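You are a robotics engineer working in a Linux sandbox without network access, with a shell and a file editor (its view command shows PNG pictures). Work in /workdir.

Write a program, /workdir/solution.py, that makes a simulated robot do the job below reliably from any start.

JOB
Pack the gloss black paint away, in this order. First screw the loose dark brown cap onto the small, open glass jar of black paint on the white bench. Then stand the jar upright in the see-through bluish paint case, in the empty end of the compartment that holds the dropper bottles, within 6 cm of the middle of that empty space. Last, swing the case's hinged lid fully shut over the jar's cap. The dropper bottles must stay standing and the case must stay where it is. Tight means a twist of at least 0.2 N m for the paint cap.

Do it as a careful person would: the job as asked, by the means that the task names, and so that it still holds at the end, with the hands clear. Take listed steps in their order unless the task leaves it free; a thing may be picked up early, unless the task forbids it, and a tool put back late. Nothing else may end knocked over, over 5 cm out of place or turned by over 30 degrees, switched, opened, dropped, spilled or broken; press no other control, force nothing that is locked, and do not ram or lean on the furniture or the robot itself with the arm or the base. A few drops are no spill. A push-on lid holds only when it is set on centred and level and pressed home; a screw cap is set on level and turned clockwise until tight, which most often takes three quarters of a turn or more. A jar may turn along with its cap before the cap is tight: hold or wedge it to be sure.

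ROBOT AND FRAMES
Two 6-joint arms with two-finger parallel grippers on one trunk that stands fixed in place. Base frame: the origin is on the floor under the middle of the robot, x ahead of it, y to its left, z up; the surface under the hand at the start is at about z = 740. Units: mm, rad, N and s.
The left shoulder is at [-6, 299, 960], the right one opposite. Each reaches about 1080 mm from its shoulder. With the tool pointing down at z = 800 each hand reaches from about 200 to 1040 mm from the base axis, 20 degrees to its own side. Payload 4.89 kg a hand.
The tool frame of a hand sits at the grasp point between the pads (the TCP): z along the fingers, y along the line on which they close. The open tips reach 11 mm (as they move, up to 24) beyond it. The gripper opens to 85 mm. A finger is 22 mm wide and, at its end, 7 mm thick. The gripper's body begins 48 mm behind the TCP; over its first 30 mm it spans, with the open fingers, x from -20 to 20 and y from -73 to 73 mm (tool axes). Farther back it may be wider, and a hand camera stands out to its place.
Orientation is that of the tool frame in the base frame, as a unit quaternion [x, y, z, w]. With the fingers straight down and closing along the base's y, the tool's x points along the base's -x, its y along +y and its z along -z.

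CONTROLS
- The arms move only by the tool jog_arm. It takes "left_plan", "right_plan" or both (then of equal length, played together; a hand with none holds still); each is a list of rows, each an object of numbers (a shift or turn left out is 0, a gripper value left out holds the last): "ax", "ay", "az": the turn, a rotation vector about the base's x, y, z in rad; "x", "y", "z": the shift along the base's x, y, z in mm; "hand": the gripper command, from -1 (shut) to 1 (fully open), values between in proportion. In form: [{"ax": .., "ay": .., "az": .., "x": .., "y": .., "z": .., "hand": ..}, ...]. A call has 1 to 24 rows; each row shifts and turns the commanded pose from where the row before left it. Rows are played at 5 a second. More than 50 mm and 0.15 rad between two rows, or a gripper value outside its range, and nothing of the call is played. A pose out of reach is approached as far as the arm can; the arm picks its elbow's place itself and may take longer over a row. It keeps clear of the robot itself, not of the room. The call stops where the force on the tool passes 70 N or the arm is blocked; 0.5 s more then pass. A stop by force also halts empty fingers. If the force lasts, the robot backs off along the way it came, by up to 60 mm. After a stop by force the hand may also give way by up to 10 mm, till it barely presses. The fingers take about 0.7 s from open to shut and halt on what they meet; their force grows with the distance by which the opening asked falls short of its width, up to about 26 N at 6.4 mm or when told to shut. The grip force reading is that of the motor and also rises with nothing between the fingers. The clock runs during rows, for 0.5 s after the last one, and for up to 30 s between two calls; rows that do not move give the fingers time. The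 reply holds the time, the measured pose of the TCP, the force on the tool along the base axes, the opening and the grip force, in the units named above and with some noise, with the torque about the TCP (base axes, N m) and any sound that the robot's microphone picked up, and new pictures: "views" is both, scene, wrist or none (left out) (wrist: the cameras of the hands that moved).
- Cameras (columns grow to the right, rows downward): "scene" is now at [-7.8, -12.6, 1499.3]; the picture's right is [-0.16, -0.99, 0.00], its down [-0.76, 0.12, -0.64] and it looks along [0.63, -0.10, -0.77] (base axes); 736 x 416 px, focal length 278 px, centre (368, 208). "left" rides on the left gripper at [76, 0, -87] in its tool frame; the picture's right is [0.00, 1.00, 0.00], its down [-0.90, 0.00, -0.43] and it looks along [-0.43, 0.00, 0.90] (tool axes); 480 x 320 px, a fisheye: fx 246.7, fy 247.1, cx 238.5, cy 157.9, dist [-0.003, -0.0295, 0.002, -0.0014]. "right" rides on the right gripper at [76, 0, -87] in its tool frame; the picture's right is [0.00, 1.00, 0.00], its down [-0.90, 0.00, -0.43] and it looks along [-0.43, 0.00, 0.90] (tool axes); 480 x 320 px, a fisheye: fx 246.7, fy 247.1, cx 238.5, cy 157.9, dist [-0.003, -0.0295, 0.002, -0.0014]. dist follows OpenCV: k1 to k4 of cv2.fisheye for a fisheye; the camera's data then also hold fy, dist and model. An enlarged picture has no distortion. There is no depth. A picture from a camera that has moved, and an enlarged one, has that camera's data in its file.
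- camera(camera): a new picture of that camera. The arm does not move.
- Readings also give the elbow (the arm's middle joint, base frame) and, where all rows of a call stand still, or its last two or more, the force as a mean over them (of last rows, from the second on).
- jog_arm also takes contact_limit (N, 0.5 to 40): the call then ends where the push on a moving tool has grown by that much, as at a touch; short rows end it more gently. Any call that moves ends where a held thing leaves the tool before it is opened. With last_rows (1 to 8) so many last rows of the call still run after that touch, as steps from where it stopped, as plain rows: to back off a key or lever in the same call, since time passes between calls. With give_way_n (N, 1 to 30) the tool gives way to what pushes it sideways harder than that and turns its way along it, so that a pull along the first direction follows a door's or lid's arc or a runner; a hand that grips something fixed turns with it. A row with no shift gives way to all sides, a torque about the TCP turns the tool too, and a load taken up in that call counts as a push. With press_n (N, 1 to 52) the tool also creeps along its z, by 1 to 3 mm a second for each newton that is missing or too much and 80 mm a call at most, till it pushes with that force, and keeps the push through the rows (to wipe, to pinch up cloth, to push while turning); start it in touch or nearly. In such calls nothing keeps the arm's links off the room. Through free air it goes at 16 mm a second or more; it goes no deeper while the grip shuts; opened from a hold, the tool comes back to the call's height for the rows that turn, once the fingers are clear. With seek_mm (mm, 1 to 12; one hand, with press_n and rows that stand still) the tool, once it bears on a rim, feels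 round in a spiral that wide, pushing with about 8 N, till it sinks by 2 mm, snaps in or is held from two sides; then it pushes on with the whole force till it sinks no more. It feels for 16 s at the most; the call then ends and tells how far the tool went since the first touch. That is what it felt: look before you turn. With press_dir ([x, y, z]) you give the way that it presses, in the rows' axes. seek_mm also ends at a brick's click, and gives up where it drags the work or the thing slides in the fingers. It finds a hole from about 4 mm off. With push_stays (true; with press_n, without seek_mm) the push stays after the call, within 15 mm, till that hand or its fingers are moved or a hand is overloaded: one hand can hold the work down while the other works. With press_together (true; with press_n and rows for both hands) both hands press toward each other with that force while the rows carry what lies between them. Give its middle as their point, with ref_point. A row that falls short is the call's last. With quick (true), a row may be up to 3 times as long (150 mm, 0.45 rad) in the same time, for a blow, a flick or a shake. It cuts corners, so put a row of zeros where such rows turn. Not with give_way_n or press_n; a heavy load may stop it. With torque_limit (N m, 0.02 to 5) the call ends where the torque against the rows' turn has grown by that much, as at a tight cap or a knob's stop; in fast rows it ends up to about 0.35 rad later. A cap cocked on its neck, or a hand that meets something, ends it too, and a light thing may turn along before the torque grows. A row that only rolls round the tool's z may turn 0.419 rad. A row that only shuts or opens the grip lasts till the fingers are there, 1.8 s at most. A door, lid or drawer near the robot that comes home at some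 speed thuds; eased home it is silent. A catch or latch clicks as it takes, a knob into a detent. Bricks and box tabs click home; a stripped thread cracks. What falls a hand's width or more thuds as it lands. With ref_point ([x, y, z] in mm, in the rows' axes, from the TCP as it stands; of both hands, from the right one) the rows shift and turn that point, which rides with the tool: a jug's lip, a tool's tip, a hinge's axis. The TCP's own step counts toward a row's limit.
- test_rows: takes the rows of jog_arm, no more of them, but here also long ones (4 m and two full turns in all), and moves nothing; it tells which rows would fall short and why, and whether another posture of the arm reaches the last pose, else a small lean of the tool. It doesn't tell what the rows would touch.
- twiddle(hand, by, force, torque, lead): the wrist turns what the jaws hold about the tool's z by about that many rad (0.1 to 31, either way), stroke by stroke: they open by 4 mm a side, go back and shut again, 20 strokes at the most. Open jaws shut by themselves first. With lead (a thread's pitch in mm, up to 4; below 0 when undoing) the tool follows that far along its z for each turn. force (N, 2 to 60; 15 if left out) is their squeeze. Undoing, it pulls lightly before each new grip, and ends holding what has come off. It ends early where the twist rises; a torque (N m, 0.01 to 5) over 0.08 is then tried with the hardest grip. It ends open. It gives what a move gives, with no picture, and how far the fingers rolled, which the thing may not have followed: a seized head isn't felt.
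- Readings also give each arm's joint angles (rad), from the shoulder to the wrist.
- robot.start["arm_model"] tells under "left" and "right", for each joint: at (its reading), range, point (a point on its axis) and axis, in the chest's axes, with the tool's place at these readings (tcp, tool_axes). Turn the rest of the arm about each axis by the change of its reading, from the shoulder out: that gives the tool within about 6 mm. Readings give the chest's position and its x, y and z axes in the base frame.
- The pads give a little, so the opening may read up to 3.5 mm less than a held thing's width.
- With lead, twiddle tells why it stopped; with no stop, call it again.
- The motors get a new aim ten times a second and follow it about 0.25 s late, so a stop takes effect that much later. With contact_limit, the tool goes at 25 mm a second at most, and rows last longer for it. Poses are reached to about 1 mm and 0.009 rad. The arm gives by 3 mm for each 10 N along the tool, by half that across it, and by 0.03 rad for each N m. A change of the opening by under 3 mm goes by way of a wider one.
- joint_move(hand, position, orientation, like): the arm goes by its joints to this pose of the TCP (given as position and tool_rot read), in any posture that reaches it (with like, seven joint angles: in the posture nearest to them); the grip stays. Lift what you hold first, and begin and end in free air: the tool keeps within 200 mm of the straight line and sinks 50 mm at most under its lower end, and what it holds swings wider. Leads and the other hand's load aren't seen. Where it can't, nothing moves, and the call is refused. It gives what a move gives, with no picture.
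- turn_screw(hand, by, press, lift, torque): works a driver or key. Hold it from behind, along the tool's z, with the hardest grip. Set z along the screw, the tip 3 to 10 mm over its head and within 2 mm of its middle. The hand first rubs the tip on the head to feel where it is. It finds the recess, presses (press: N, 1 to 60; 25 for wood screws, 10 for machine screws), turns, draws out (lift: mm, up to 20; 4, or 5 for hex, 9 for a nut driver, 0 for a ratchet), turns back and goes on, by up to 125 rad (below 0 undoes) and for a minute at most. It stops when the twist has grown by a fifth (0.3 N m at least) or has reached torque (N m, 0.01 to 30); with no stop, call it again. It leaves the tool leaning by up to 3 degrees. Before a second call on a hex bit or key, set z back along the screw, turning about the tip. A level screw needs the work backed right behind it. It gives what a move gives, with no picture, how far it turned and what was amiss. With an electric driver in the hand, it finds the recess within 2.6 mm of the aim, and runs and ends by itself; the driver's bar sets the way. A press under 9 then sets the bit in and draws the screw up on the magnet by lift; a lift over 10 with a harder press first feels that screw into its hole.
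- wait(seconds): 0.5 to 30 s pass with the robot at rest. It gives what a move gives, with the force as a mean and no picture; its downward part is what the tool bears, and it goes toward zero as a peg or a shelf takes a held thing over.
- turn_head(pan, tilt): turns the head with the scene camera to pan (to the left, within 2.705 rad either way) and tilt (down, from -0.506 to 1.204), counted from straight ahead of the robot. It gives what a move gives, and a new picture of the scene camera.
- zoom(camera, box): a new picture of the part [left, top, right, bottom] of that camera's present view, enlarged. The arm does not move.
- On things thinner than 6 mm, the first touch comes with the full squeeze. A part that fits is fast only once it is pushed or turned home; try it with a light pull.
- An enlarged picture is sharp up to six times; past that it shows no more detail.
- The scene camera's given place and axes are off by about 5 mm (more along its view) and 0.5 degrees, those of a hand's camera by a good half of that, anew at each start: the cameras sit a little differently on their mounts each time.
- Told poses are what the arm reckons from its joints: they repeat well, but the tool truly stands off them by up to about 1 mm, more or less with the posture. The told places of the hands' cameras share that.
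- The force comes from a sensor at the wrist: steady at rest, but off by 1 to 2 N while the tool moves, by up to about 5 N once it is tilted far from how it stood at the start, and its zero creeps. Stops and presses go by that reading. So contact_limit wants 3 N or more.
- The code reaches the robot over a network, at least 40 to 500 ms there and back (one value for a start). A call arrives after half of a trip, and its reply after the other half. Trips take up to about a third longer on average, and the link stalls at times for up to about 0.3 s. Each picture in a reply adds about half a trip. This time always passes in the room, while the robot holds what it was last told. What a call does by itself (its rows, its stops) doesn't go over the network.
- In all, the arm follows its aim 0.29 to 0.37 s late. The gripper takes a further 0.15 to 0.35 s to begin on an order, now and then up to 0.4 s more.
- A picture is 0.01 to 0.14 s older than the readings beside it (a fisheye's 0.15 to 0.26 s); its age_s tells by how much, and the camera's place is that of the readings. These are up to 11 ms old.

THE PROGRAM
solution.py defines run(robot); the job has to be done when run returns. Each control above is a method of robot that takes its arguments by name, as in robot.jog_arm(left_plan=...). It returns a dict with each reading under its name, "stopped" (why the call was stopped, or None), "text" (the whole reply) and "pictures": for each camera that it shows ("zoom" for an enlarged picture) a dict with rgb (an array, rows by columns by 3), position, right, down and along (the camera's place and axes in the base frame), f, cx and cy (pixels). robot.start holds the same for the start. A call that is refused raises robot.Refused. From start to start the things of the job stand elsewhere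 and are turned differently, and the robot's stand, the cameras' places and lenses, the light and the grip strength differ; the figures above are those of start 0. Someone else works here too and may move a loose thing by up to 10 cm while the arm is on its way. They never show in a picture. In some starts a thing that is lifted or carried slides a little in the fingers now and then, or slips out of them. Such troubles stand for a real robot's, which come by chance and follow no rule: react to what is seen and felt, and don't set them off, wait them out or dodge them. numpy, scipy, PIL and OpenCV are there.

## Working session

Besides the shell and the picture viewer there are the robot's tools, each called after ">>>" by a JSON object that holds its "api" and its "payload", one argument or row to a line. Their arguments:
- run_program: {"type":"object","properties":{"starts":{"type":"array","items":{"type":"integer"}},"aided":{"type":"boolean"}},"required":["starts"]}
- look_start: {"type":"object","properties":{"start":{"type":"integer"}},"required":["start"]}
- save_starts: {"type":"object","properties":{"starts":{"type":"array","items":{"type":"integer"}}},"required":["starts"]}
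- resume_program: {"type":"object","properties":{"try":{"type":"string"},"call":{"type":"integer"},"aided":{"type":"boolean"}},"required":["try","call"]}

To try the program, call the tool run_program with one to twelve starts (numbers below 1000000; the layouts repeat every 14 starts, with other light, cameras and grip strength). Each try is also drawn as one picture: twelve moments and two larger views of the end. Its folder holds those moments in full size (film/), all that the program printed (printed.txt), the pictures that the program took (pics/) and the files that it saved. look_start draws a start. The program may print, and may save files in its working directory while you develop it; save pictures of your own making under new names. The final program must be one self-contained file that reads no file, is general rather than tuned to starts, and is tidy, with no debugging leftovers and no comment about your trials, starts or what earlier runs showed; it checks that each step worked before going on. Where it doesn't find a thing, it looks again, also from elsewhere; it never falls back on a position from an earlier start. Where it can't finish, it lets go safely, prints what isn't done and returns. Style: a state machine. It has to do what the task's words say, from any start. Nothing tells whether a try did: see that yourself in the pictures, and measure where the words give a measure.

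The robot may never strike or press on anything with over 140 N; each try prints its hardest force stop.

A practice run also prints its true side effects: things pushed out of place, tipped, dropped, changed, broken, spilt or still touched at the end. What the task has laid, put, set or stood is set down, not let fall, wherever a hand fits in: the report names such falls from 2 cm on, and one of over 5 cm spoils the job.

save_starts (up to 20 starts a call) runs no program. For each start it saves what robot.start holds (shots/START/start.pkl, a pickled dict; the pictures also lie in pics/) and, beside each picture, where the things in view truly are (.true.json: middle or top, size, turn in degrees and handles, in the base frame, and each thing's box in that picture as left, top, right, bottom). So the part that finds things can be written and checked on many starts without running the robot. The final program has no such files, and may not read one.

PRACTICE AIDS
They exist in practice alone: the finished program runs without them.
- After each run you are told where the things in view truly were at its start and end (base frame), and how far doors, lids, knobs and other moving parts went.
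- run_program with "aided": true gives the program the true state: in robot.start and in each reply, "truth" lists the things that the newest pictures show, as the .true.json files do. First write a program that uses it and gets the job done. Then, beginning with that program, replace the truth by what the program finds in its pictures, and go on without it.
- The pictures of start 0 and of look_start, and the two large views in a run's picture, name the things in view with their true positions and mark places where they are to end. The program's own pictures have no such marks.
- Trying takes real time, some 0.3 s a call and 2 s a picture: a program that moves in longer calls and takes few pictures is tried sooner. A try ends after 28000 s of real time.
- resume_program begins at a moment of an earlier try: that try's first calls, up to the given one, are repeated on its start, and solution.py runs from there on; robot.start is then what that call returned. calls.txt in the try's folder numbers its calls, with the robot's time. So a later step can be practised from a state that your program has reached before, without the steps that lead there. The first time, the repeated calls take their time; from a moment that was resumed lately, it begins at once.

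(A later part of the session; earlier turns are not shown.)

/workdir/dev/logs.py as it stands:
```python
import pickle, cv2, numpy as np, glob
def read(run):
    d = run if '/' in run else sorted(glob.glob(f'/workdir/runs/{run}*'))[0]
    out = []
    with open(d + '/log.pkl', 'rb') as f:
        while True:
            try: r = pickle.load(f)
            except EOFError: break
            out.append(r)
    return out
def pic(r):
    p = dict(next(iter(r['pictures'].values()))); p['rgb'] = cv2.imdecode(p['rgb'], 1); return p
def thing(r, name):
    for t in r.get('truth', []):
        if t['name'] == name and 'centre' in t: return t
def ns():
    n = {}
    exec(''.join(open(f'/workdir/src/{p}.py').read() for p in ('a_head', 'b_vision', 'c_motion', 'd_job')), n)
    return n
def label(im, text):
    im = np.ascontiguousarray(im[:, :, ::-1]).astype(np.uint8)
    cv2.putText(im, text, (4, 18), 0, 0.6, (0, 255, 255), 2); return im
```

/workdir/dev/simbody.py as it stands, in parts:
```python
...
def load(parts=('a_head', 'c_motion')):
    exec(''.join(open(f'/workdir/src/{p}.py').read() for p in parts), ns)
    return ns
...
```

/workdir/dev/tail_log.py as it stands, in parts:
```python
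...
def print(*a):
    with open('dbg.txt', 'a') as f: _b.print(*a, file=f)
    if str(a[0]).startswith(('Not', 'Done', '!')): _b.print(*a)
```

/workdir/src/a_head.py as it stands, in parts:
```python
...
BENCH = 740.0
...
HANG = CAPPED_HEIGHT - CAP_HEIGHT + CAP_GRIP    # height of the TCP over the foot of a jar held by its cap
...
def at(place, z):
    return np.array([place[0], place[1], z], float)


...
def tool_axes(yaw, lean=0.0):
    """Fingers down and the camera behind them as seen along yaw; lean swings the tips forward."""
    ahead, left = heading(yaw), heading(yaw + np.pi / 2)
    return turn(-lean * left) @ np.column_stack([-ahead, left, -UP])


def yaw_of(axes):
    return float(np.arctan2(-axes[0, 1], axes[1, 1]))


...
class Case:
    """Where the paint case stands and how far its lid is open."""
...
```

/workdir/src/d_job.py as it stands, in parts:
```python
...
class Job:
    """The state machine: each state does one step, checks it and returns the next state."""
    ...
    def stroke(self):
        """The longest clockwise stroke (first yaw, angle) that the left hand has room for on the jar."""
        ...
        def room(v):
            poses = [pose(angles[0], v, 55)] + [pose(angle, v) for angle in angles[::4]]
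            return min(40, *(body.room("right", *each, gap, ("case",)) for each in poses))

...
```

>>> {"api": "run_program", "payload": {
  "starts": [10,11,1,2,202,1009,1011,2009,5,13],
  "aided": true
}}

```text
start 10: the program ran to its end; ended at 176 s after 81 calls; force stops 0; side effects: none; picture: runs/020_start10/film.png
truly, at the start (base frame, mm): paint jar middle [345.0, 822.0, 763.0], turned 75.0 degrees; paint case top [456.0, 285.0, 744.0], turned 180.0 degrees; paint case lid middle [561.0, 285.0, 948.0], turned to 100.0 degrees (shut 0.0, open 100.0); dropper bottle middle [388.0, 110.0, 784.0], turned -180.0 degrees; dropper bottle middle [441.0, 110.0, 784.0], turned -180.0 degrees; dropper bottle middle [388.0, 137.0, 784.0], turned -180.0 degrees; dropper bottle middle [468.0, 110.0, 784.0], turned -180.0 degrees; dropper bottle middle [441.0, 137.0, 784.0], turned -180.0 degrees; dropper bottle middle [495.0, 110.0, 784.0], turned -180.0 degrees; dropper bottle middle [468.0, 137.0, 784.0], turned -180.0 degrees; dropper bottle middle [388.0, 163.0, 784.0], turned -180.0 degrees; dropper bottle middle [415.0, 163.0, 784.0], turned -180.0 degrees; dropper bottle middle [441.0, 163.0, 784.0], turned -180.0 degrees
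truly, at the end (base frame, mm): paint jar middle [459.0, 419.0, 767.0], turned -22.0 degrees; paint case top [456.0, 285.0, 744.0], turned 180.0 degrees; paint case lid middle [417.0, 285.0, 826.0], turned to -0.0 degrees (shut 0.0, open 100.0); dropper bottle middle [388.0, 244.0, 784.0], turned -180.0 degrees; dropper bottle middle [388.0, 217.0, 784.0], turned -180.0 degrees; dropper bottle middle [388.0, 271.0, 784.0], turned -180.0 degrees; dropper bottle middle [414.0, 244.0, 784.0], turned -180.0 degrees; dropper bottle middle [414.0, 217.0, 784.0], turned -180.0 degrees; dropper bottle middle [388.0, 163.0, 784.0], turned -180.0 degrees; dropper bottle middle [414.0, 271.0, 784.0], turned -180.0 degrees; paint case middle [421.0, 285.0, 784.0], turned 180.0 degrees; dropper bottle middle [415.0, 190.0, 784.0], turned -180.0 degrees; dropper bottle middle [388.0, 324.0, 784.0], turned -180.0 degrees; dropper bottle middle [415.0, 163.0, 784.0], turned -180.0 degrees; dropper bottle middle [388.0, 137.0, 784.0], turned -180.0 degrees; dropper bottle middle [441.0, 217.0, 784.0], turned -180.0 degrees
truly, parts that move: paint case lid turns from 0 (shut) to 100 (open) degrees: 100 at the start, -0 to 100 on the way, -0 at the end; airbrush trigger slides from 0 (shut) to 4 (open) mm: -0 at the start, -0 to -0 on the way, -0 at the end
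Done: the capped jar stands in the shut case.

start 11: the program ran to its end; ended at 161 s after 82 calls; force stops 0; side effects: none; picture: runs/020_start11/film.png
truly, at the start (base frame, mm): paint jar middle [737.0, 180.0, 763.0], turned -17.0 degrees; paint case top [560.0, -156.0, 744.0], turned 135.0 degrees; paint case lid middle [634.0, -231.0, 948.0], turned to 100.0 degrees (shut 0.0, open 100.0)
truly, at the end (base frame, mm): paint jar middle [655.0, -64.0, 767.0], turned -115.0 degrees; paint case top [560.0, -156.0, 744.0], turned 135.0 degrees; paint case lid middle [531.0, -128.0, 826.0], turned to -0.0 degrees (shut 0.0, open 100.0); dropper bottle middle [501.0, -118.0, 784.0], turned 135.0 degrees; dropper bottle middle [482.0, -137.0, 784.0], turned 135.0 degrees; dropper bottle middle [539.0, -80.0, 784.0], turned 135.0 degrees; paint case middle [534.0, -131.0, 784.0], turned 135.0 degrees; dropper bottle middle [463.0, -156.0, 784.0], turned 135.0 degrees; dropper bottle middle [520.0, -137.0, 784.0], turned 135.0 degrees; dropper bottle middle [558.0, -61.0, 784.0], turned 135.0 degrees; dropper bottle middle [501.0, -156.0, 784.0], turned 135.0 degrees; dropper bottle middle [558.0, -99.0, 784.0], turned 135.0 degrees; dropper bottle middle [482.0, -175.0, 784.0], turned 135.0 degrees; dropper bottle middle [577.0, -80.0, 784.0], turned 135.0 degrees; dropper bottle middle [539.0, -156.0, 784.0], turned 135.0 degrees; dropper bottle middle [558.0, -137.0, 784.0], turned 135.0 degrees
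truly, parts that move: paint case lid turns from 0 (shut) to 100 (open) degrees: 100 at the start, -0 to 100 on the way, -0 at the end; airbrush trigger slides from 0 (shut) to 4 (open) mm: -0 at the start, -0 to -0 on the way, -0 at the end
Done: the capped jar stands in the shut case.

start 1: the program ran to its end; ended at 170 s after 83 calls; force stops 0; side effects: none; picture: runs/020_start1/film.png
truly, at the start (base frame, mm): paint jar middle [946.0, 215.0, 763.0], turned -148.0 degrees; paint case top [560.0, -156.0, 744.0], turned 135.0 degrees; paint case lid middle [634.0, -231.0, 948.0], turned to 100.0 degrees (shut 0.0, open 100.0); dropper bottle middle [501.0, -270.0, 784.0], turned 135.0 degrees; dropper bottle middle [482.0, -251.0, 784.0], turned 135.0 degrees; dropper bottle middle [520.0, -251.0, 784.0], turned 135.0 degrees; dropper bottle middle [501.0, -232.0, 784.0], turned 135.0 degrees; dropper bottle middle [463.0, -270.0, 784.0], turned 135.0 degrees; dropper bottle middle [520.0, -288.0, 784.0], turned 135.0 degrees; dropper bottle middle [539.0, -269.0, 784.0], turned 135.0 degrees; dropper bottle middle [463.0, -232.0, 784.0], turned 135.0 degrees; dropper bottle middle [482.0, -213.0, 784.0], turned 135.0 degrees; dropper bottle middle [539.0, -232.0, 784.0], turned 135.0 degrees; dropper bottle middle [520.0, -213.0, 784.0], turned 135.0 degrees; dropper bottle middle [444.0, -251.0, 784.0], turned 135.0 degrees; dropper bottle middle [558.0, -250.0, 784.0], turned 135.0 degrees
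truly, at the end (base frame, mm): paint jar middle [656.0, -66.0, 767.0], turned 113.0 degrees; paint case top [560.0, -156.0, 744.0], turned 135.0 degrees; paint case lid middle [531.0, -128.0, 826.0], turned to -0.0 degrees (shut 0.0, open 100.0); dropper bottle middle [501.0, -118.0, 784.0], turned 135.0 degrees; dropper bottle middle [482.0, -137.0, 784.0], turned 135.0 degrees; dropper bottle middle [539.0, -80.0, 784.0], turned 135.0 degrees; paint case middle [534.0, -131.0, 784.0], turned 135.0 degrees; dropper bottle middle [463.0, -156.0, 784.0], turned 135.0 degrees; dropper bottle middle [520.0, -137.0, 784.0], turned 135.0 degrees; dropper bottle middle [558.0, -61.0, 784.0], turned 135.0 degrees; dropper bottle middle [501.0, -156.0, 784.0], turned 135.0 degrees; dropper bottle middle [558.0, -99.0, 784.0], turned 135.0 degrees; dropper bottle middle [482.0, -175.0, 784.0], turned 135.0 degrees; dropper bottle middle [577.0, -80.0, 784.0], turned 135.0 degrees; dropper bottle middle [539.0, -156.0, 784.0], turned 135.0 degrees; dropper bottle middle [558.0, -137.0, 784.0], turned 135.0 degrees
truly, parts that move: paint case lid turns from 0 (shut) to 100 (open) degrees: 100 at the start, -0 to 100 on the way, -0 at the end; airbrush trigger slides from 0 (shut) to 4 (open) mm: -0 at the start, -0 to -0 on the way, -0 at the end; pressure knob turns from 0 (shut) to 240 (open) degrees: 120 at the start, 120 to 120 on the way, 120 at the end; compressor switch turns from -14 (shut) to 14 (open) degrees: -14 at the start, -14 to -14 on the way, -14 at the end
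Done: the capped jar stands in the shut case.

start 2: the program ran to its end; ended at 159 s after 83 calls; force stops 0; side effects: none; picture: runs/020_start2/film.png
truly, at the start (base frame, mm): paint jar middle [831.0, 339.0, 763.0], turned 157.0 degrees; paint case top [595.0, -121.0, 744.0], turned 135.0 degrees; paint case lid middle [669.0, -195.0, 948.0], turned to 100.0 degrees (shut 0.0, open 100.0)
truly, at the end (base frame, mm): paint jar middle [691.0, -30.0, 767.0], turned 60.0 degrees; paint case top [595.0, -121.0, 744.0], turned 135.0 degrees; paint case lid middle [567.0, -93.0, 826.0], turned to -0.0 degrees (shut 0.0, open 100.0); dropper bottle middle [536.0, -83.0, 784.0], turned 135.0 degrees; dropper bottle middle [517.0, -102.0, 784.0], turned 135.0 degrees; dropper bottle middle [574.0, -45.0, 784.0], turned 135.0 degrees; paint case middle [570.0, -96.0, 784.0], turned 135.0 degrees; dropper bottle middle [498.0, -121.0, 784.0], turned 135.0 degrees; dropper bottle middle [555.0, -102.0, 784.0], turned 135.0 degrees; dropper bottle middle [593.0, -26.0, 784.0], turned 135.0 degrees; dropper bottle middle [536.0, -121.0, 784.0], turned 135.0 degrees; dropper bottle middle [593.0, -64.0, 784.0], turned 135.0 degrees; dropper bottle middle [517.0, -140.0, 784.0], turned 135.0 degrees; dropper bottle middle [612.0, -45.0, 784.0], turned 135.0 degrees; dropper bottle middle [574.0, -120.0, 784.0], turned 135.0 degrees; dropper bottle middle [593.0, -102.0, 784.0], turned 135.0 degrees
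truly, parts that move: paint case lid turns from 0 (shut) to 100 (open) degrees: 100 at the start, -0 to 100 on the way, -0 at the end; airbrush trigger slides from 0 (shut) to 4 (open) mm: -0 at the start, -0 to -0 on the way, -0 at the end
Done: the capped jar stands in the shut case.

start 202: the program ran to its end; ended at 164 s after 87 calls; force stops 0; side effects: none; picture: runs/020_start202/film.png
truly, at the start (base frame, mm): paint jar middle [448.0, 554.0, 763.0], turned 15.0 degrees; paint case lid middle [561.0, 285.0, 948.0], turned to 100.0 degrees (shut 0.0, open 100.0); dropper bottle middle [388.0, 110.0, 784.0], turned -180.0 degrees; dropper bottle middle [441.0, 110.0, 784.0], turned -180.0 degrees; dropper bottle middle [388.0, 137.0, 784.0], turned -180.0 degrees; dropper bottle middle [468.0, 110.0, 784.0], turned -180.0 degrees; dropper bottle middle [441.0, 137.0, 784.0], turned -180.0 degrees; dropper bottle middle [388.0, 163.0, 784.0], turned -180.0 degrees; dropper bottle middle [468.0, 137.0, 784.0], turned -180.0 degrees; dropper bottle middle [415.0, 163.0, 784.0], turned -180.0 degrees; dropper bottle middle [495.0, 110.0, 784.0], turned -180.0 degrees; dropper bottle middle [441.0, 163.0, 784.0], turned -180.0 degrees
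truly, at the end (base frame, mm): paint jar middle [459.0, 416.0, 767.0], turned -83.0 degrees; paint case top [456.0, 285.0, 744.0], turned 180.0 degrees; paint case lid middle [417.0, 285.0, 826.0], turned to -0.0 degrees (shut 0.0, open 100.0); dropper bottle middle [388.0, 244.0, 784.0], turned -180.0 degrees; dropper bottle middle [388.0, 217.0, 784.0], turned -180.0 degrees; dropper bottle middle [388.0, 271.0, 784.0], turned -180.0 degrees; dropper bottle middle [414.0, 244.0, 784.0], turned -180.0 degrees; dropper bottle middle [388.0, 163.0, 784.0], turned -180.0 degrees; dropper bottle middle [414.0, 217.0, 784.0], turned -180.0 degrees; dropper bottle middle [414.0, 271.0, 784.0], turned -180.0 degrees; dropper bottle middle [414.0, 190.0, 784.0], turned -180.0 degrees; paint case middle [421.0, 285.0, 784.0], turned 180.0 degrees; dropper bottle middle [388.0, 324.0, 784.0], turned -180.0 degrees; dropper bottle middle [388.0, 137.0, 784.0], turned -180.0 degrees; dropper bottle middle [415.0, 163.0, 784.0], turned -180.0 degrees; dropper bottle middle [441.0, 217.0, 784.0], turned -180.0 degrees
truly, parts that move: paint case lid turns from 0 (shut) to 100 (open) degrees: 100 at the start, -0 to 100 on the way, -0 at the end; airbrush trigger slides from 0 (shut) to 4 (open) mm: -0 at the start, -0 to -0 on the way, -0 at the end; pressure knob turns from 0 (shut) to 240 (open) degrees: 120 at the start, 120 to 120 on the way, 120 at the end
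Done: the capped jar stands in the shut case.

start 1009: the program ran to its end; ended at 176 s after 79 calls; force stops 0; side effects: none; picture: runs/020_start1009/film.png
truly, at the start (base frame, mm): paint jar middle [946.0, 215.0, 763.0], turned -149.0 degrees; paint case top [560.0, -157.0, 744.0], turned 135.0 degrees; paint case lid middle [634.0, -231.0, 948.0], turned to 100.0 degrees (shut 0.0, open 100.0); dropper bottle middle [463.0, -156.0, 784.0], turned 135.0 degrees; dropper bottle middle [482.0, -137.0, 784.0], turned 135.0 degrees; dropper bottle middle [482.0, -175.0, 784.0], turned 135.0 degrees; dropper bottle middle [501.0, -156.0, 784.0], turned 135.0 degrees; dropper bottle middle [463.0, -194.0, 784.0], turned 135.0 degrees; dropper bottle middle [501.0, -118.0, 784.0], turned 135.0 degrees; dropper bottle middle [425.0, -194.0, 784.0], turned 135.0 degrees; dropper bottle middle [520.0, -137.0, 784.0], turned 135.0 degrees; dropper bottle middle [444.0, -213.0, 784.0], turned 135.0 degrees; dropper bottle middle [501.0, -194.0, 784.0], turned 135.0 degrees; dropper bottle middle [482.0, -213.0, 784.0], turned 135.0 degrees; dropper bottle middle [406.0, -213.0, 784.0], turned 135.0 degrees; dropper bottle middle [539.0, -156.0, 784.0], turned 135.0 degrees
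truly, at the end (base frame, mm): paint jar middle [656.0, -62.0, 767.0], turned 114.0 degrees; paint case top [560.0, -156.0, 744.0], turned 135.0 degrees; paint case lid middle [531.0, -128.0, 826.0], turned to -0.0 degrees (shut 0.0, open 100.0); dropper bottle middle [501.0, -118.0, 784.0], turned 135.0 degrees; dropper bottle middle [539.0, -80.0, 784.0], turned 135.0 degrees; dropper bottle middle [482.0, -137.0, 784.0], turned 135.0 degrees; paint case middle [534.0, -131.0, 784.0], turned 135.0 degrees; dropper bottle middle [558.0, -61.0, 784.0], turned 135.0 degrees; dropper bottle middle [463.0, -156.0, 784.0], turned 135.0 degrees; dropper bottle middle [520.0, -137.0, 784.0], turned 135.0 degrees; dropper bottle middle [558.0, -99.0, 784.0], turned 135.0 degrees; dropper bottle middle [501.0, -156.0, 784.0], turned 135.0 degrees; dropper bottle middle [577.0, -80.0, 784.0], turned 135.0 degrees; dropper bottle middle [482.0, -175.0, 784.0], turned 135.0 degrees; dropper bottle middle [558.0, -137.0, 784.0], turned 135.0 degrees; dropper bottle middle [539.0, -156.0, 784.0], turned 135.0 degrees
truly, parts that move: paint case lid turns from 0 (shut) to 100 (open) degrees: 100 at the start, -0 to 100 on the way, -0 at the end; airbrush trigger slides from 0 (shut) to 4 (open) mm: -0 at the start, -0 to -0 on the way, -0 at the end; pressure knob turns from 0 (shut) to 240 (open) degrees: 120 at the start, 120 to 120 on the way, 120 at the end; compressor switch turns from -14 (shut) to 14 (open) degrees: -14 at the start, -14 to -14 on the way, -14 at the end
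Done: the capped jar stands in the shut case.

start 1011: the program ran to its end; ended at 154 s after 80 calls; force stops 0; side effects: none; picture: runs/020_start1011/film.png
truly, at the start (base frame, mm): paint jar middle [692.0, 81.0, 763.0], turned 130.0 degrees; paint case top [560.0, -156.0, 744.0], turned 135.0 degrees; paint case lid middle [634.0, -231.0, 948.0], turned to 100.0 degrees (shut 0.0, open 100.0)
truly, at the end (base frame, mm): paint jar middle [653.0, -63.0, 767.0], turned 31.0 degrees; paint case top [560.0, -156.0, 744.0], turned 135.0 degrees; paint case lid middle [531.0, -128.0, 826.0], turned to -0.0 degrees (shut 0.0, open 100.0); dropper bottle middle [501.0, -118.0, 784.0], turned 135.0 degrees; dropper bottle middle [482.0, -137.0, 784.0], turned 135.0 degrees; dropper bottle middle [539.0, -80.0, 784.0], turned 135.0 degrees; paint case middle [534.0, -131.0, 784.0], turned 135.0 degrees; dropper bottle middle [463.0, -156.0, 784.0], turned 135.0 degrees; dropper bottle middle [558.0, -61.0, 784.0], turned 135.0 degrees; dropper bottle middle [520.0, -137.0, 784.0], turned 135.0 degrees; dropper bottle middle [501.0, -156.0, 784.0], turned 135.0 degrees; dropper bottle middle [558.0, -99.0, 784.0], turned 135.0 degrees; dropper bottle middle [482.0, -175.0, 784.0], turned 135.0 degrees; dropper bottle middle [577.0, -80.0, 784.0], turned 135.0 degrees; dropper bottle middle [539.0, -156.0, 784.0], turned 135.0 degrees; dropper bottle middle [558.0, -137.0, 784.0], turned 135.0 degrees
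truly, parts that move: paint case lid turns from 0 (shut) to 100 (open) degrees: 100 at the start, -0 to 100 on the way, -0 at the end; airbrush trigger slides from 0 (shut) to 4 (open) mm: -0 at the start, -0 to -0 on the way, -0 at the end; pressure knob turns from 0 (shut) to 240 (open) degrees: 120 at the start, 120 to 120 on the way, 120 at the end
Done: the capped jar stands in the shut case.

start 2009: the program ran to its end; ended at 164 s after 87 calls; force stops 0; side effects: none; picture: runs/020_start2009/film.png
truly, at the start (base frame, mm): paint jar middle [378.0, 614.0, 763.0], turned 149.0 degrees; paint case lid middle [561.0, 285.0, 948.0], turned to 100.0 degrees (shut 0.0, open 100.0)
truly, at the end (base frame, mm): paint jar middle [459.0, 417.0, 767.0], turned 51.0 degrees; paint case top [456.0, 285.0, 744.0], turned 180.0 degrees; paint case lid middle [417.0, 285.0, 826.0], turned to -0.0 degrees (shut 0.0, open 100.0); dropper bottle middle [388.0, 244.0, 784.0], turned -180.0 degrees; dropper bottle middle [388.0, 217.0, 784.0], turned -180.0 degrees; dropper bottle middle [388.0, 271.0, 784.0], turned -180.0 degrees; dropper bottle middle [414.0, 244.0, 784.0], turned -180.0 degrees; dropper bottle middle [414.0, 217.0, 784.0], turned -180.0 degrees; dropper bottle middle [388.0, 163.0, 784.0], turned -180.0 degrees; dropper bottle middle [414.0, 271.0, 784.0], turned -180.0 degrees; paint case middle [421.0, 285.0, 784.0], turned 180.0 degrees; dropper bottle middle [414.0, 190.0, 784.0], turned -180.0 degrees; dropper bottle middle [388.0, 324.0, 784.0], turned -180.0 degrees; dropper bottle middle [415.0, 163.0, 784.0], turned -180.0 degrees; dropper bottle middle [388.0, 137.0, 784.0], turned -180.0 degrees; dropper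 bottle middle [441.0, 217.0, 784.0], turned -180.0 degrees
truly, parts that move: paint case lid turns from 0 (shut) to 100 (open) degrees: 100 at the start, -0 to 100 on the way, -0 at the end; pressure knob turns from 0 (shut) to 240 (open) degrees: 120 at the start, 120 to 120 on the way, 120 at the end; airbrush trigger slides from 0 (shut) to 4 (open) mm: -0 at the start, -0 to -0 on the way, -0 at the end
! seek [ -0.97  -3.92 -10.9 ]
Done: the capped jar stands in the shut case.

start 5: the program ran to its end; ended at 213 s after 106 calls; force stops 0; side effects: none; picture: runs/020_start5/film.png
truly, at the start (base frame, mm): paint jar middle [636.0, 98.0, 763.0], turned -25.0 degrees; paint case top [560.0, -156.0, 744.0], turned 135.0 degrees; paint case lid middle [634.0, -231.0, 948.0], turned to 100.0 degrees (shut 0.0, open 100.0)
truly, at the end (base frame, mm): paint jar middle [653.0, -66.0, 767.0], turned 56.0 degrees; paint case top [567.0, -188.0, 744.0], turned 129.0 degrees; paint case lid middle [542.0, -157.0, 826.0], turned to -0.0 degrees (shut 0.0, open 100.0); dropper bottle middle [513.0, -143.0, 784.0], turned 129.0 degrees; dropper bottle middle [492.0, -160.0, 784.0], turned 129.0 degrees; dropper bottle middle [554.0, -110.0, 784.0], turned 129.0 degrees; dropper bottle middle [471.0, -177.0, 784.0], turned 129.0 degrees; dropper bottle middle [575.0, -93.0, 784.0], turned 129.0 degrees; paint case middle [545.0, -161.0, 784.0], turned 129.0 degrees; dropper bottle middle [529.0, -164.0, 784.0], turned 129.0 degrees; dropper bottle middle [508.0, -181.0, 784.0], turned 129.0 degrees; dropper bottle middle [571.0, -130.0, 784.0], turned 129.0 degrees; dropper bottle middle [488.0, -198.0, 784.0], turned 129.0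 degrees; dropper bottle middle [592.0, -114.0, 784.0], turned 129.0 degrees; dropper bottle middle [546.0, -185.0, 784.0], turned 129.0 degrees; dropper bottle middle [567.0, -168.0, 784.0], turned 129.0 degrees
truly, parts that move: paint case lid turns from 0 (shut) to 100 (open) degrees: 100 at the start, -0 to 100 on the way, -0 at the end; airbrush trigger slides from 0 (shut) to 4 (open) mm: -0 at the start, -0 to -0 on the way, -0 at the end
Done: the capped jar stands in the shut case.

start 13: the program ran to its end; ended at 196 s after 112 calls; force stops 0; side effects: none; picture: runs/020_start13/film.png
truly, at the start (base frame, mm): paint jar middle [456.0, 467.0, 763.0], turned -35.0 degrees; paint case lid middle [611.0, 235.0, 948.0], turned to 100.0 degrees (shut 0.0, open 100.0)
truly, at the end (base frame, mm): paint jar middle [509.0, 365.0, 767.0], turned 78.0 degrees; paint case top [506.0, 235.0, 744.0], turned 180.0 degrees; paint case lid middle [467.0, 235.0, 826.0], turned to -0.0 degrees (shut 0.0, open 100.0); dropper bottle middle [438.0, 221.0, 784.0], turned -180.0 degrees; dropper bottle middle [438.0, 194.0, 784.0], turned -180.0 degrees; dropper bottle middle [438.0, 274.0, 784.0], turned -180.0 degrees; paint case middle [471.0, 235.0, 784.0], turned 180.0 degrees; dropper bottle middle [438.0, 167.0, 784.0], turned -180.0 degrees; dropper bottle middle [464.0, 221.0, 784.0], turned -180.0 degrees; dropper bottle middle [438.0, 301.0, 784.0], turned -180.0 degrees; dropper bottle middle [464.0, 194.0, 784.0], turned -180.0 degrees; dropper bottle middle [464.0, 274.0, 784.0], turned -180.0 degrees; dropper bottle middle [464.0, 167.0, 784.0], turned -180.0 degrees; dropper bottle middle [464.0, 301.0, 784.0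], turned -180.0 degrees; dropper bottle middle [491.0, 221.0, 784.0], turned -180.0 degrees; dropper bottle middle [491.0, 247.0, 784.0], turned -180.0 degrees
truly, parts that move: paint case lid turns from 0 (shut) to 100 (open) degrees: 100 at the start, -0 to 100 on the way, -0 at the end; airbrush trigger slides from 0 (shut) to 4 (open) mm: -0 at the start, -0 to -0 on the way, -0 at the end
Done: the capped jar stands in the shut case.
```

```bash
cd /workdir; cat runs/020_start5/dbg.txt; python3 - <<E
import sys; sys.path.insert(0,'dev')
from logs import *
L=read('020_start5')
last=None
for r in L:
    c=[(t['name'],t.get('centre') or t.get('top'),t.get('yaw')) for t in r.get('truth',[]) if t['name'] in('paint case','paint case lid')]
    R=r['reading']
    if r['n']>70 or c!=last: print(r['n'], R['time'], r['chain'][1:], r['control'], c, 'L',R['left_position'],R['left_contact_force'],'R',R['right_position'],R['right_contact_force'], r.get('stopped'), r.get('heard'))
    last=c
E
```

```text
find_case 0.0
  case score 0.245
measure_case 3.2
  case score 0.248
  rim 1.0 0.94 0.94 -0.6
  free 78.0 190.0
  case [ 555.1 -159.3    0. ] -0.789 [650.1 -64.9 744. ]
survey 10.4
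  things [([-10.0, 474.0], True), ([-127.0, 231.0], False), ([104.0, 555.0], False)]
calibrate 18.5
  shift [-2.88  2.3   4.54]
  rim 1.0 0.94 1.0 -3.2
  jar [636.32  99.28 740.  ] case [ 558.8 -160.3    0. ] -0.788
take_cap 25.5
  cap [891.265951   185.1692578  756.65327803]
  at [891.4 185.1 766.4] 32.8
set_cap 45.6
  jar [636.30224939  99.63805395 771.05942565] slide 0.18 -0.35 32.8
  err [-0.2   0.92  3.1 ]
  touch True [  0.     0.82 -11.4 ] 32.8
screw_cap 61.8
  stroke 1.4 None [636.5  99.7 801.2] [0.07, 0.09, 0.03] 32.8
  stroke 1.4 None [636.9  99.3 800. ] [0.09, 0.05, 0.01] 32.8
  stroke 1.4 None [637.5  99.  798.9] [0.07, 0.14, 0.02] 33.2
  stroke 1.4 None [637.9  98.6 798.7] [0.08, 0.06, 0.06] 32.5
  stroke 1.4 None [638.   98.5 799.4] [0.14, 0.06, 0.05] 32.8
  sunk 2.6 799.4
carry_jar 112.3
tighten 128.8
  hold 32.8
  twist 0.34 0.29 [0.07, -0.08, -0.26] 32.8 32.8
stand_jar 150.6
  down [654.  -65.8 803.4] 0.1
  stands [653.94995252 -65.14622654 794.03251192]
shut_lid 173.7
  v -70 40
  out None
press_lid 201.5
  press True -0.3 None
Done: the capped jar stands in the shut case.
1 2.0 ['find_case', 'go'] jog_arm [('paint case', [560.0, -156.0, 744.0], 135.0), ('paint case lid', [634.0, -231.0, 948.0], None)] L [359.1, 146.5, 1301.9] [0.0, -0.1, 0.0] R [330.1, -330.6, 1199.6] [0.5, -0.2, 0.3] None None
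3 10.4 ['measure_case'] jog_arm [('paint case', [560.0, -156.0, 744.0], 135.0), ('paint case lid', [634.0, -231.0, 948.0], None), ('paint case', [534.0, -131.0, 784.0], 135.0)] L [507.8, -116.6, 1086.9] [0.6, -0.5, -0.4] R [330.2, -330.5, 1199.8] [0.0, 0.2, 0.0] None None
7 18.5 ['survey', 'sightings'] jog_arm [('paint case', [560.0, -156.0, 744.0], 135.0), ('paint case lid', [634.0, -231.0, 948.0], None)] L [794.7, 168.5, 1019.6] [0.4, -0.9, 0.6] R [330.2, -330.4, 1199.8] [-0.6, -1.2, 0.5] None None
30 52.2 ['set_cap', 'go'] jog_arm [('paint case', [560.0, -156.0, 744.0], 135.0), ('paint case lid', [634.0, -231.0, 948.0], None), ('paint case', [534.0, -131.0, 784.0], 135.0)] L [636.4, 99.5, 825.0] [1.1, 0.0, 0.4] R [330.2, -330.4, 1199.8] [0.2, -0.6, 0.2] None None
39 66.2 ['screw_cap'] jog_arm [('paint case', [567.0, -188.0, 744.0], 129.0), ('paint case lid', [633.0, -270.0, 948.0], None), ('paint case', [545.0, -160.0, 784.0], 129.0)] L [635.9, 100.1, 801.9] [0.4, -0.5, 0.1] R [330.2, -330.4, 1199.8] [-0.2, -0.7, -0.3] None None
55 94.2 ['screw_cap'] jog_arm [('paint case', [567.0, -188.0, 744.0], 129.0), ('paint case lid', [633.0, -270.0, 948.0], None), ('paint case', [545.0, -161.0, 784.0], 129.0)] L [637.5, 99.4, 799.0] [1.1, 1.1, 0.2] R [330.2, -330.3, 1199.8] [0.1, 0.1, -0.3] None None
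61 103.9 ['screw_cap'] jog_arm [('paint case', [567.0, -189.0, 744.0], 129.0), ('paint case lid', [632.0, -271.0, 948.0], None), ('paint case', [545.0, -161.0, 784.0], 129.0)] L [637.4, 99.8, 796.7] [1.8, 1.8, 0.0] R [330.2, -330.3, 1199.8] [0.3, 0.2, 0.0] None None
71 126.5 ['carry_jar', 'rise'] jog_arm [('paint case', [567.0, -189.0, 744.0], 129.0), ('paint case lid', [632.0, -271.0, 948.0], None), ('paint case', [545.0, -161.0, 784.0], 129.0)] L [745.8, 46.5, 934.3] [-0.2, -0.7, -0.6] R [568.5, -75.1, 888.6] [-0.2, -1.0, -0.3] None None
72 128.8 ['carry_jar', 'go'] jog_arm [('paint case', [567.0, -189.0, 744.0], 129.0), ('paint case lid', [632.0, -271.0, 948.0], None), ('paint case', [545.0, -161.0, 784.0], 129.0)] L [643.0, -55.5, 933.3] [0.5, -0.1, -0.6] R [568.5, -75.1, 888.6] [0.2, -1.2, -0.2] None None
73 130.8 ['tighten'] jog_arm [('paint case', [567.0, -189.0, 744.0], 129.0), ('paint case lid', [632.0, -271.0, 948.0], None)] L [643.1, -55.3, 933.2] [0.2, -0.4, -0.7] R [636.4, -56.9, 889.2] [-0.1, -1.0, -0.7] None None
74 132.0 ['tighten'] wait [('paint case', [567.0, -189.0, 744.0], 129.0), ('paint case lid', [632.0, -271.0, 948.0], None)] L [643.1, -55.3, 933.2] [0.3, -0.4, -0.2] R [636.4, -57.0, 889.2] [-0.2, -0.7, -0.6] None None
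75 134.4 ['tighten'] jog_arm [('paint case', [567.0, -189.0, 744.0], 129.0), ('paint case lid', [632.0, -271.0, 948.0], None)] L [643.0, -55.2, 933.2] [0.4, 0.2, -0.5] R [636.4, -57.3, 889.2] [-0.3, -1.9, -0.6] None None
76 136.2 ['tighten'] jog_arm [('paint case', [567.0, -189.0, 744.0], 129.0), ('paint case lid', [632.0, -271.0, 948.0], None)] L [643.1, -55.2, 933.0] [0.6, -0.9, 0.2] R [636.5, -57.2, 889.0] [-0.4, -1.1, -0.4] None None
77 138.1 ['tighten'] jog_arm [('paint case', [567.0, -189.0, 744.0], 129.0), ('paint case lid', [632.0, -271.0, 948.0], None)] L [643.1, -55.2, 933.0] [0.5, 0.0, -0.2] R [636.5, -57.3, 889.1] [0.0, -1.2, -0.5] None None
78 140.0 ['tighten'] jog_arm [('paint case', [567.0, -189.0, 744.0], 129.0), ('paint case lid', [632.0, -271.0, 948.0], None)] L [643.1, -55.2, 933.0] [0.3, -0.6, -0.3] R [636.5, -57.3, 889.1] [-0.1, -0.6, -0.5] None None
79 141.8 ['tighten'] jog_arm [('paint case', [567.0, -189.0, 744.0], 129.0), ('paint case lid', [632.0, -271.0, 948.0], None)] L [643.1, -55.2, 932.9] [0.3, -0.6, 0.3] R [636.5, -57.3, 889.1] [-0.4, -0.7, -0.5] None None
80 143.7 ['tighten'] jog_arm [('paint case', [567.0, -189.0, 744.0], 129.0), ('paint case lid', [632.0, -271.0, 948.0], None)] L [643.1, -55.2, 932.9] [0.0, -0.8, -0.1] R [636.5, -57.3, 889.1] [-0.2, -1.4, -0.2] None None
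81 145.6 ['tighten'] jog_arm [('paint case', [567.0, -189.0, 744.0], 129.0), ('paint case lid', [632.0, -271.0, 948.0], None)] L [643.2, -55.2, 932.9] [0.6, -0.6, -0.1] R [636.5, -57.3, 889.1] [-0.9, -1.4, -0.5] None None
82 147.4 ['tighten'] jog_arm [('paint case', [567.0, -189.0, 744.0], 129.0), ('paint case lid', [632.0, -271.0, 948.0], None)] L [643.2, -55.2, 933.0] [-0.1, -0.6, -0.5] R [636.5, -57.3, 889.1] [-0.4, -0.7, -0.7] None None
83 148.9 ['tighten'] jog_arm [('paint case', [567.0, -189.0, 744.0], 129.0), ('paint case lid', [632.0, -271.0, 948.0], None)] L [643.2, -55.3, 932.9] [0.0, -0.1, -0.6] R [637.1, -56.3, 888.9] [-0.3, -1.0, -0.5] None None
84 150.6 ['tighten'] jog_arm [('paint case', [567.0, -189.0, 744.0], 129.0), ('paint case lid', [632.0, -271.0, 948.0], None), ('paint case', [545.0, -161.0, 784.0], 129.0)] L [643.1, -55.4, 933.6] [0.2, -0.7, -0.7] R [568.7, -75.4, 889.1] [0.1, -0.7, -0.1] None None
85 152.8 ['stand_jar'] jog_arm [('paint case', [567.0, -189.0, 744.0], 129.0), ('paint case lid', [632.0, -271.0, 948.0], None), ('paint case', [545.0, -161.0, 784.0], 129.0)] L [654.3, -65.8, 932.9] [0.1, -0.1, -0.1] R [568.9, -75.4, 889.2] [-0.3, -1.1, 0.1] None None
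86 158.5 ['stand_jar', 'set_down'] jog_arm [('paint case', [567.0, -189.0, 744.0], 129.0), ('paint case lid', [632.0, -271.0, 948.0], None)] L [653.6, -65.5, 818.1] [0.2, -0.5, 0.1] R [568.9, -75.4, 889.2] [-0.1, -1.3, -0.4] None None
87 159.6 ['stand_jar', 'set_down'] jog_arm [('paint case', [567.0, -189.0, 744.0], 129.0), ('paint case lid', [632.0, -271.0, 948.0], None)] L [653.6, -65.5, 815.9] [0.2, -0.6, 0.1] R [568.9, -75.4, 889.2] [0.2, -1.1, -0.6] None None
88 161.9 ['stand_jar', 'set_down'] jog_arm [('paint case', [567.0, -189.0, 744.0], 129.0), ('paint case lid', [632.0, -271.0, 948.0], None)] L [654.0, -65.8, 803.4] [0.4, -0.4, 0.5] R [568.9, -75.4, 889.2] [-0.2, -0.9, -0.5] stopped in row 7 (left hand): the force on the tool changed by as much as was asked; the commanded pose now lies on the row's line, as far along as the tool got None
89 163.4 ['stand_jar', 'set_down', 'release'] jog_arm [('paint case', [567.0, -188.0, 744.0], 129.0), ('paint case lid', [632.0, -270.0, 948.0], None)] L [654.2, -65.9, 804.3] [1.4, -1.6, 1.9] R [568.9, -75.4, 889.2] [-0.2, -1.2, -0.6] None None
90 165.4 ['stand_jar', 'set_down', 'release', 'rise'] jog_arm [('paint case', [567.0, -188.0, 744.0], 129.0), ('paint case lid', [632.0, -270.0, 948.0], None), ('paint case', [545.0, -161.0, 784.0], 129.0)] L [654.3, -65.7, 865.8] [-0.3, -0.6, -0.4] R [568.9, -75.3, 889.2] [-0.2, -1.0, -0.7] None None
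91 171.2 ['stand_jar', 'look_down', 'go'] jog_arm [('paint case', [567.0, -188.0, 744.0], 129.0), ('paint case lid', [632.0, -270.0, 948.0], None), ('paint case', [545.0, -161.0, 784.0], 129.0)] L [649.7, -4.6, 866.1] [-0.1, -0.9, -0.4] R [568.9, -75.4, 889.2] [-0.4, -0.9, 0.4] None None
92 173.7 ['stand_jar', 'look_down', 'go'] jog_arm [('paint case', [567.0, -188.0, 744.0], 129.0), ('paint case lid', [632.0, -270.0, 948.0], None), ('paint case', [545.0, -161.0, 784.0], 129.0)] L [648.6, 9.9, 866.5] [0.3, -1.1, 0.7] R [568.9, -75.3, 889.2] [-0.4, -1.0, -0.4] None None
93 173.7 ['stand_jar', 'look_down', 'left_picture'] camera [('paint case', [567.0, -188.0, 744.0], 129.0), ('paint case lid', [632.0, -270.0, 948.0], None), ('paint case', [545.0, -161.0, 784.0], 129.0)] L [648.6, 9.9, 866.5] [0.3, -1.1, 0.7] R [568.9, -75.3, 889.2] [-0.4, -1.0, -0.4] None None
94 173.7 ['stand_jar', 'look_down', 'left_picture'] zoom [('paint case', [567.0, -188.0, 744.0], 129.0), ('paint case lid', [632.0, -270.0, 948.0], None), ('paint case', [545.0, -161.0, 784.0], 129.0)] L [648.6, 9.9, 866.5] [0.3, -1.1, 0.7] R [568.9, -75.3, 889.2] [-0.4, -1.0, -0.4] None None
95 179.1 ['shut_lid', 'go'] jog_arm [('paint case', [567.0, -188.0, 744.0], 129.0), ('paint case lid', [632.0, -270.0, 948.0], None), ('paint case', [545.0, -161.0, 784.0], 129.0)] L [785.6, 150.6, 1038.7] [-0.3, -1.1, 0.0] R [568.9, -75.3, 889.2] [-0.2, -1.7, -0.5] None None
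96 180.9 ['shut_lid'] jog_arm [('paint case', [567.0, -188.0, 744.0], 129.0), ('paint case lid', [632.0, -270.0, 948.0], None), ('paint case', [545.0, -161.0, 784.0], 129.0)] L [785.1, 150.6, 1038.9] [-0.1, -0.5, 0.3] R [568.9, -75.4, 889.1] [-0.5, -1.3, -0.9] None None
97 186.7 ['shut_lid', 'go'] jog_arm [('paint case', [567.0, -188.0, 744.0], 129.0), ('paint case lid', [632.0, -270.0, 948.0], None)] L [785.1, 150.5, 1038.9] [0.7, -0.7, -0.3] R [573.6, -254.2, 1096.4] [-0.7, -0.1, -0.1] None None
98 188.0 ['shut_lid', 'go'] jog_arm [('paint case', [567.0, -188.0, 744.0], 129.0), ('paint case lid', [632.0, -270.0, 948.0], None)] L [785.0, 150.5, 1038.9] [-0.2, -0.2, 0.2] R [601.2, -301.8, 1115.1] [-0.1, 0.0, -0.5] None None
99 191.3 ['shut_lid'] jog_arm [('paint case', [567.0, -188.0, 744.0], 129.0), ('paint case lid', [632.0, -270.0, 948.0], None)] L [785.1, 150.5, 1038.8] [-0.6, 0.0, 0.1] R [597.7, -298.8, 1060.2] [-0.8, -0.2, 0.3] None None
100 196.9 ['shut_lid'] jog_arm [('paint case', [567.0, -188.0, 744.0], 129.0), ('paint case lid', [542.0, -157.0, 826.0], None), ('paint case', [545.0, -161.0, 784.0], 129.0)] L [785.1, 150.5, 1038.8] [0.1, -0.5, 0.2] R [416.0, -116.2, 877.4] [-0.1, -0.7, -0.3] None click
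101 200.0 ['shut_lid'] jog_arm [('paint case', [567.0, -188.0, 744.0], 129.0), ('paint case lid', [542.0, -157.0, 826.0], None), ('paint case', [545.0, -161.0, 784.0], 129.0)] L [785.1, 150.5, 1038.8] [0.1, -0.3, 0.2] R [388.2, -88.0, 877.7] [0.1, -0.5, -0.4] None None
102 201.5 ['shut_lid'] jog_arm [('paint case', [567.0, -188.0, 744.0], 129.0), ('paint case lid', [542.0, -157.0, 826.0], None), ('paint case', [545.0, -161.0, 784.0], 129.0)] L [785.1, 150.5, 1038.7] [0.3, -0.7, 0.5] R [388.1, -88.3, 937.5] [0.2, -0.2, -0.9] None None
103 203.4 ['press_lid'] jog_arm [('paint case', [567.0, -188.0, 744.0], 129.0), ('paint case lid', [542.0, -157.0, 826.0], None), ('paint case', [545.0, -161.0, 784.0], 129.0)] L [785.1, 150.5, 1038.8] [0.1, -0.9, 0.1] R [388.0, -88.2, 937.5] [0.2, -0.5, -1.3] None None
104 205.4 ['press_lid', 'go'] jog_arm [('paint case', [567.0, -188.0, 744.0], 129.0), ('paint case lid', [542.0, -157.0, 826.0], None), ('paint case', [545.0, -161.0, 784.0], 129.0)] L [785.2, 150.5, 1038.8] [0.1, -0.3, 0.0] R [460.3, -61.3, 886.2] [-0.5, -0.5, 0.3] None None
105 210.2 ['press_lid'] jog_arm [('paint case', [567.0, -188.0, 744.0], 129.0), ('paint case lid', [542.0, -157.0, 826.0], None), ('paint case', [545.0, -161.0, 784.0], 129.0)] L [785.0, 150.5, 1038.8] [0.1, -0.2, -0.1] R [460.2, -61.4, 854.7] [-1.4, -0.4, 3.2] stopped in row 21 (right hand): the force on the tool changed by as much as was asked; the commanded pose now lies on the row's line, as far along as the tool got None
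106 212.5 ['press_lid'] jog_arm [('paint case', [567.0, -188.0, 744.0], 129.0), ('paint case lid', [542.0, -157.0, 826.0], None), ('paint case', [545.0, -161.0, 784.0], 129.0)] L [785.1, 150.5, 1038.7] [0.0, -0.7, 0.0] R [459.9, -61.0, 1003.8] [-0.6, 0.1, -0.4] None None
```

View /workdir/runs/020_start5/film.png

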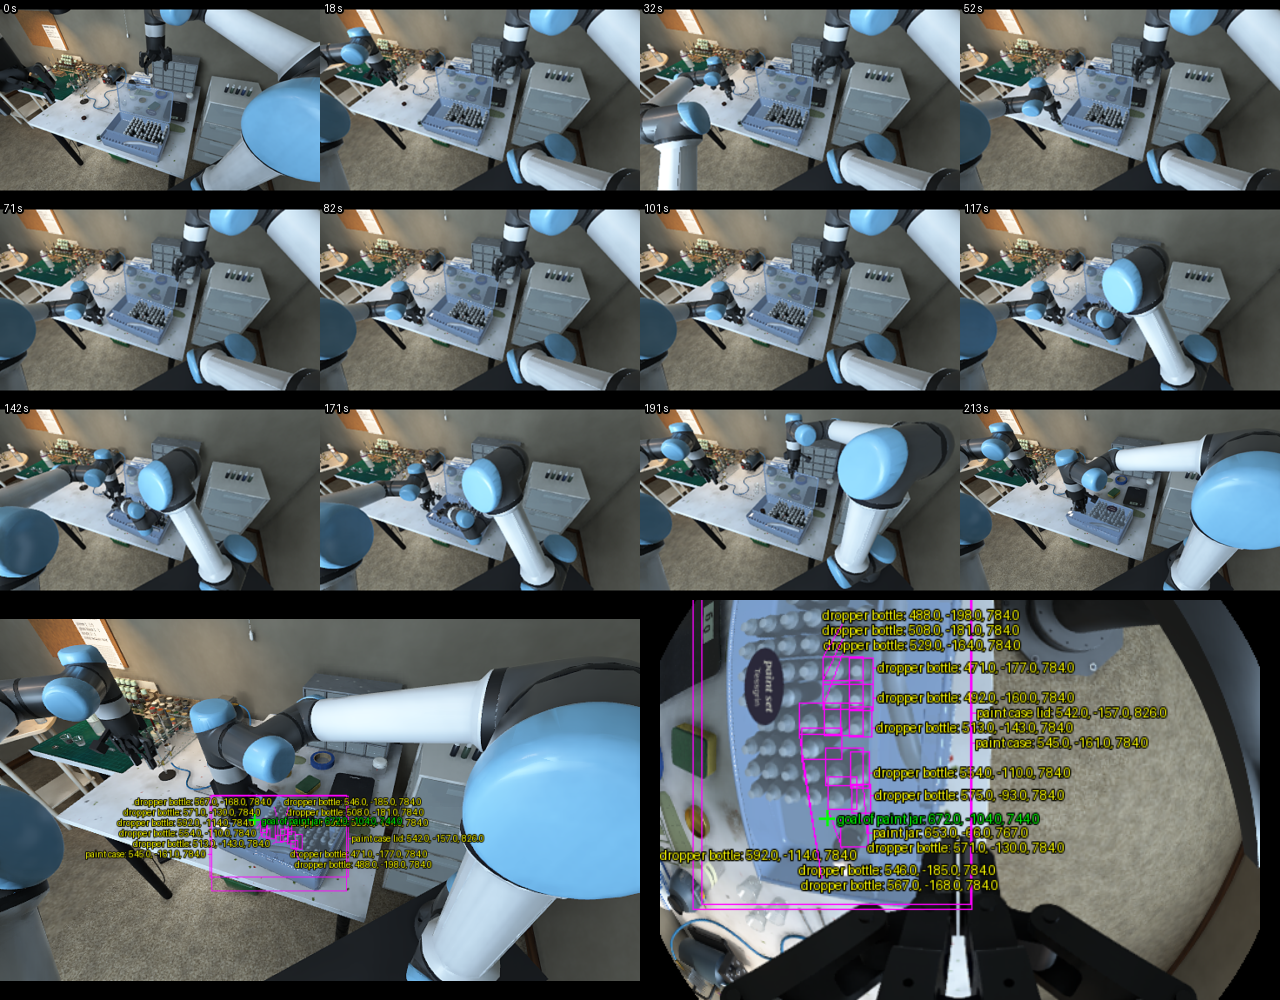

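```bash
cd /workdir; python3 - <<E
import sys; sys.path.insert(0,'dev')
from logs import *
N=ns(); globals().update(N)
L=read('020_start5')
for r in L[35:44]:
    R=r['reading']; rows=r['arguments'].get('left_plan',[])
    print(r['n'], R['time'], r['chain'][1:], len(rows), 'az',round(sum(x.get('az',0) for x in rows),2), 'yaw',round(yaw_of(Rotation.from_quat(R['left_tool_rot']).as_matrix()),2),R['left_position'],R['left_contact_force'],R['left_width'], r.get('stopped'), r.get('heard'))
import pickle
from types import SimpleNamespace as S
st=dict(L[36]['reading']); 
import glob
st['arm_model']=pickle.load(open(glob.glob('shots/5/start.pkl')[0],'rb'))['arm_model']
job=Job(S(start=st)); job.body.case=Case(558.8,-160.3,-0.788)
for jar in ([636.3,99.3,740],[636.3,99.64,740],[636.4,100.2,740]):
    job.jar=np.array(jar)
    print(job.stroke())
    place=at(job.jar,BENCH+HANG)
    print([int(np.clip(job.body.room('left',place,tool_axes(y),50,('jar','cap')),-99,99)) for y in job.body.case.yaw+np.arange(18,-19,-1)*np.radians(10)])
E
```

```text
36 59.0 ['set_cap'] 1 az -0.0 yaw -1.67 [636.1, 100.5, 816.5] [-0.1, -1.2, -0.5] 32.8 None None
37 61.8 ['set_cap'] 14 az 0.0 yaw -1.67 [636.3, 100.4, 802.0] [-0.2, -0.2, 1.2] 32.8 stopped in row 10 (left hand): the force on the tool changed by as much as was asked; the commanded pose now lies on the row's line, as far along as the tool got None
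38 63.7 ['screw_cap'] 1 az 0 yaw -1.67 [636.3, 100.4, 802.0] [-0.2, -0.5, 0.4] 50.5 None None
39 66.2 ['screw_cap'] 8 az 3.15 yaw 1.48 [635.9, 100.1, 801.9] [0.4, -0.5, 0.1] 50.5 None None
40 68.5 ['screw_cap'] 1 az 0 yaw 1.48 [635.9, 100.1, 802.1] [0.3, 0.0, -0.3] 32.8 None None
41 70.8 ['screw_cap'] 7 az -1.4 yaw 0.09 [636.5, 99.7, 801.2] [0.0, -0.5, 10.6] 32.8 None None
42 71.8 ['screw_cap'] 1 az 0 yaw 0.09 [636.7, 99.7, 801.3] [-0.5, -0.2, 5.0] 32.8 None None
43 73.7 ['screw_cap'] 1 az 0 yaw 0.09 [636.7, 99.7, 801.3] [-0.2, -0.3, 0.0] 50.5 None None
44 75.4 ['screw_cap'] 4 az 1.39 yaw 1.48 [635.9, 100.1, 798.9] [0.5, -0.8, 0.4] 50.5 None None
(np.float64(-1.660664625997165), np.float64(1.2217304763960306))
[-6, -5, -4, -2, 0, 5, 10, 16, 21, 27, 21, 15, 9, 4, 0, -2, -4, -5, -6, -5, -4, -2, 0, 5, 10, 16, 21, 27, 21, 15, 9, 4, 0, -99, -4, -5, -6]
(np.float64(-1.660664625997165), np.float64(1.2217304763960306))
[-6, -5, -4, -2, 0, 5, 11, 16, 22, 27, 21, 15, 9, 4, 0, -2, -4, -5, -6, -5, -4, -2, 0, 5, 11, 16, 22, 27, 21, 15, 9, 4, 0, -99, -4, -5, -6]
(np.float64(1.4809280275926284), np.float64(1.3962634015954636))
[-5, -5, -4, -2, 0, 5, 11, 16, 22, 27, 21, 16, 10, 5, 0, -2, -4, -5, -5, -5, -4, -2, 0, 5, 11, 16, 22, 27, 21, 16, 10, 5, 0, -99, -4, -5, -5]
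```

```bash
cd /workdir; cat > solution.py <<'E'
def run(robot):
    def show(r, what):
        print(what, [t.get('top') for t in r['truth'] if t['name'] == 'paint case' and 'top' in t], r['left_contact_force'])
    robot.wait(seconds=10)
    r = robot.jog_arm(left_plan=[{"x": 0.0}], views='both'); show(r, 'waited')
    for i in range(4):
        show(robot.jog_arm(left_plan=[{"az": 0.39}] * 2, views='both'), 'turned')
E
```

```text
(no output)
```

>>> {"api": "resume_program", "payload": {
  "try": "020_start5",
  "call": 38,
  "aided": true
}}

```text
start 5: the program ran to its end; ended at 82 s after 6 calls; force stops 0; side effects: none; picture: runs/021_start5/film.png
truly, at the start (base frame, mm): paint jar middle [636.0, 98.0, 763.0], turned -25.0 degrees; paint case top [560.0, -156.0, 744.0], turned 135.0 degrees; paint case lid middle [634.0, -231.0, 948.0], turned to 100.0 degrees (shut 0.0, open 100.0)
truly, at the end (base frame, mm): paint jar middle [636.0, 100.0, 763.0], turned -25.0 degrees; paint case top [569.0, -189.0, 744.0], turned 128.0 degrees; paint case lid middle [634.0, -272.0, 948.0], turned to 100.0 degrees (shut 0.0, open 100.0); paint cap middle [636.0, 100.0, 784.0], turned -135.0 degrees; dropper bottle middle [579.0, -94.0, 784.0], turned 128.0 degrees; dropper bottle middle [595.0, -115.0, 784.0], turned 128.0 degrees; dropper bottle middle [557.0, -111.0, 784.0], turned 128.0 degrees; dropper bottle middle [612.0, -136.0, 784.0], turned 128.0 degrees; dropper bottle middle [574.0, -131.0, 784.0], turned 128.0 degrees; dropper bottle middle [591.0, -153.0, 784.0], turned 128.0 degrees; dropper bottle middle [628.0, -157.0, 784.0], turned 128.0 degrees; paint case middle [547.0, -161.0, 784.0], turned 128.0 degrees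; dropper bottle middle [515.0, -144.0, 784.0], turned 128.0 degrees; dropper bottle middle [607.0, -174.0, 784.0], turned 128.0 degrees; dropper bottle middle [570.0, -169.0, 784.0], turned 128.0 degrees; dropper bottle middle [645.0, -178.0, 784.0], turned 128.0 degrees
truly, parts that move: paint case lid turns from 0 (shut) to 100 (open) degrees: 100 at the start, 100 to 100 on the way, 100 at the end
waited [[560.0, -156.0, 744.0]] [-0.1, -0.3, 0.1]
turned [] [-1.0, 3.8, 1.1]
turned [[569.0, -189.0, 744.0]] [-0.3, -0.4, 0.6]
turned [[569.0, -189.0, 744.0]] [0.4, -0.5, 0.1]
turned [[569.0, -189.0, 744.0]] [-0.1, -0.2, 0.0]
```

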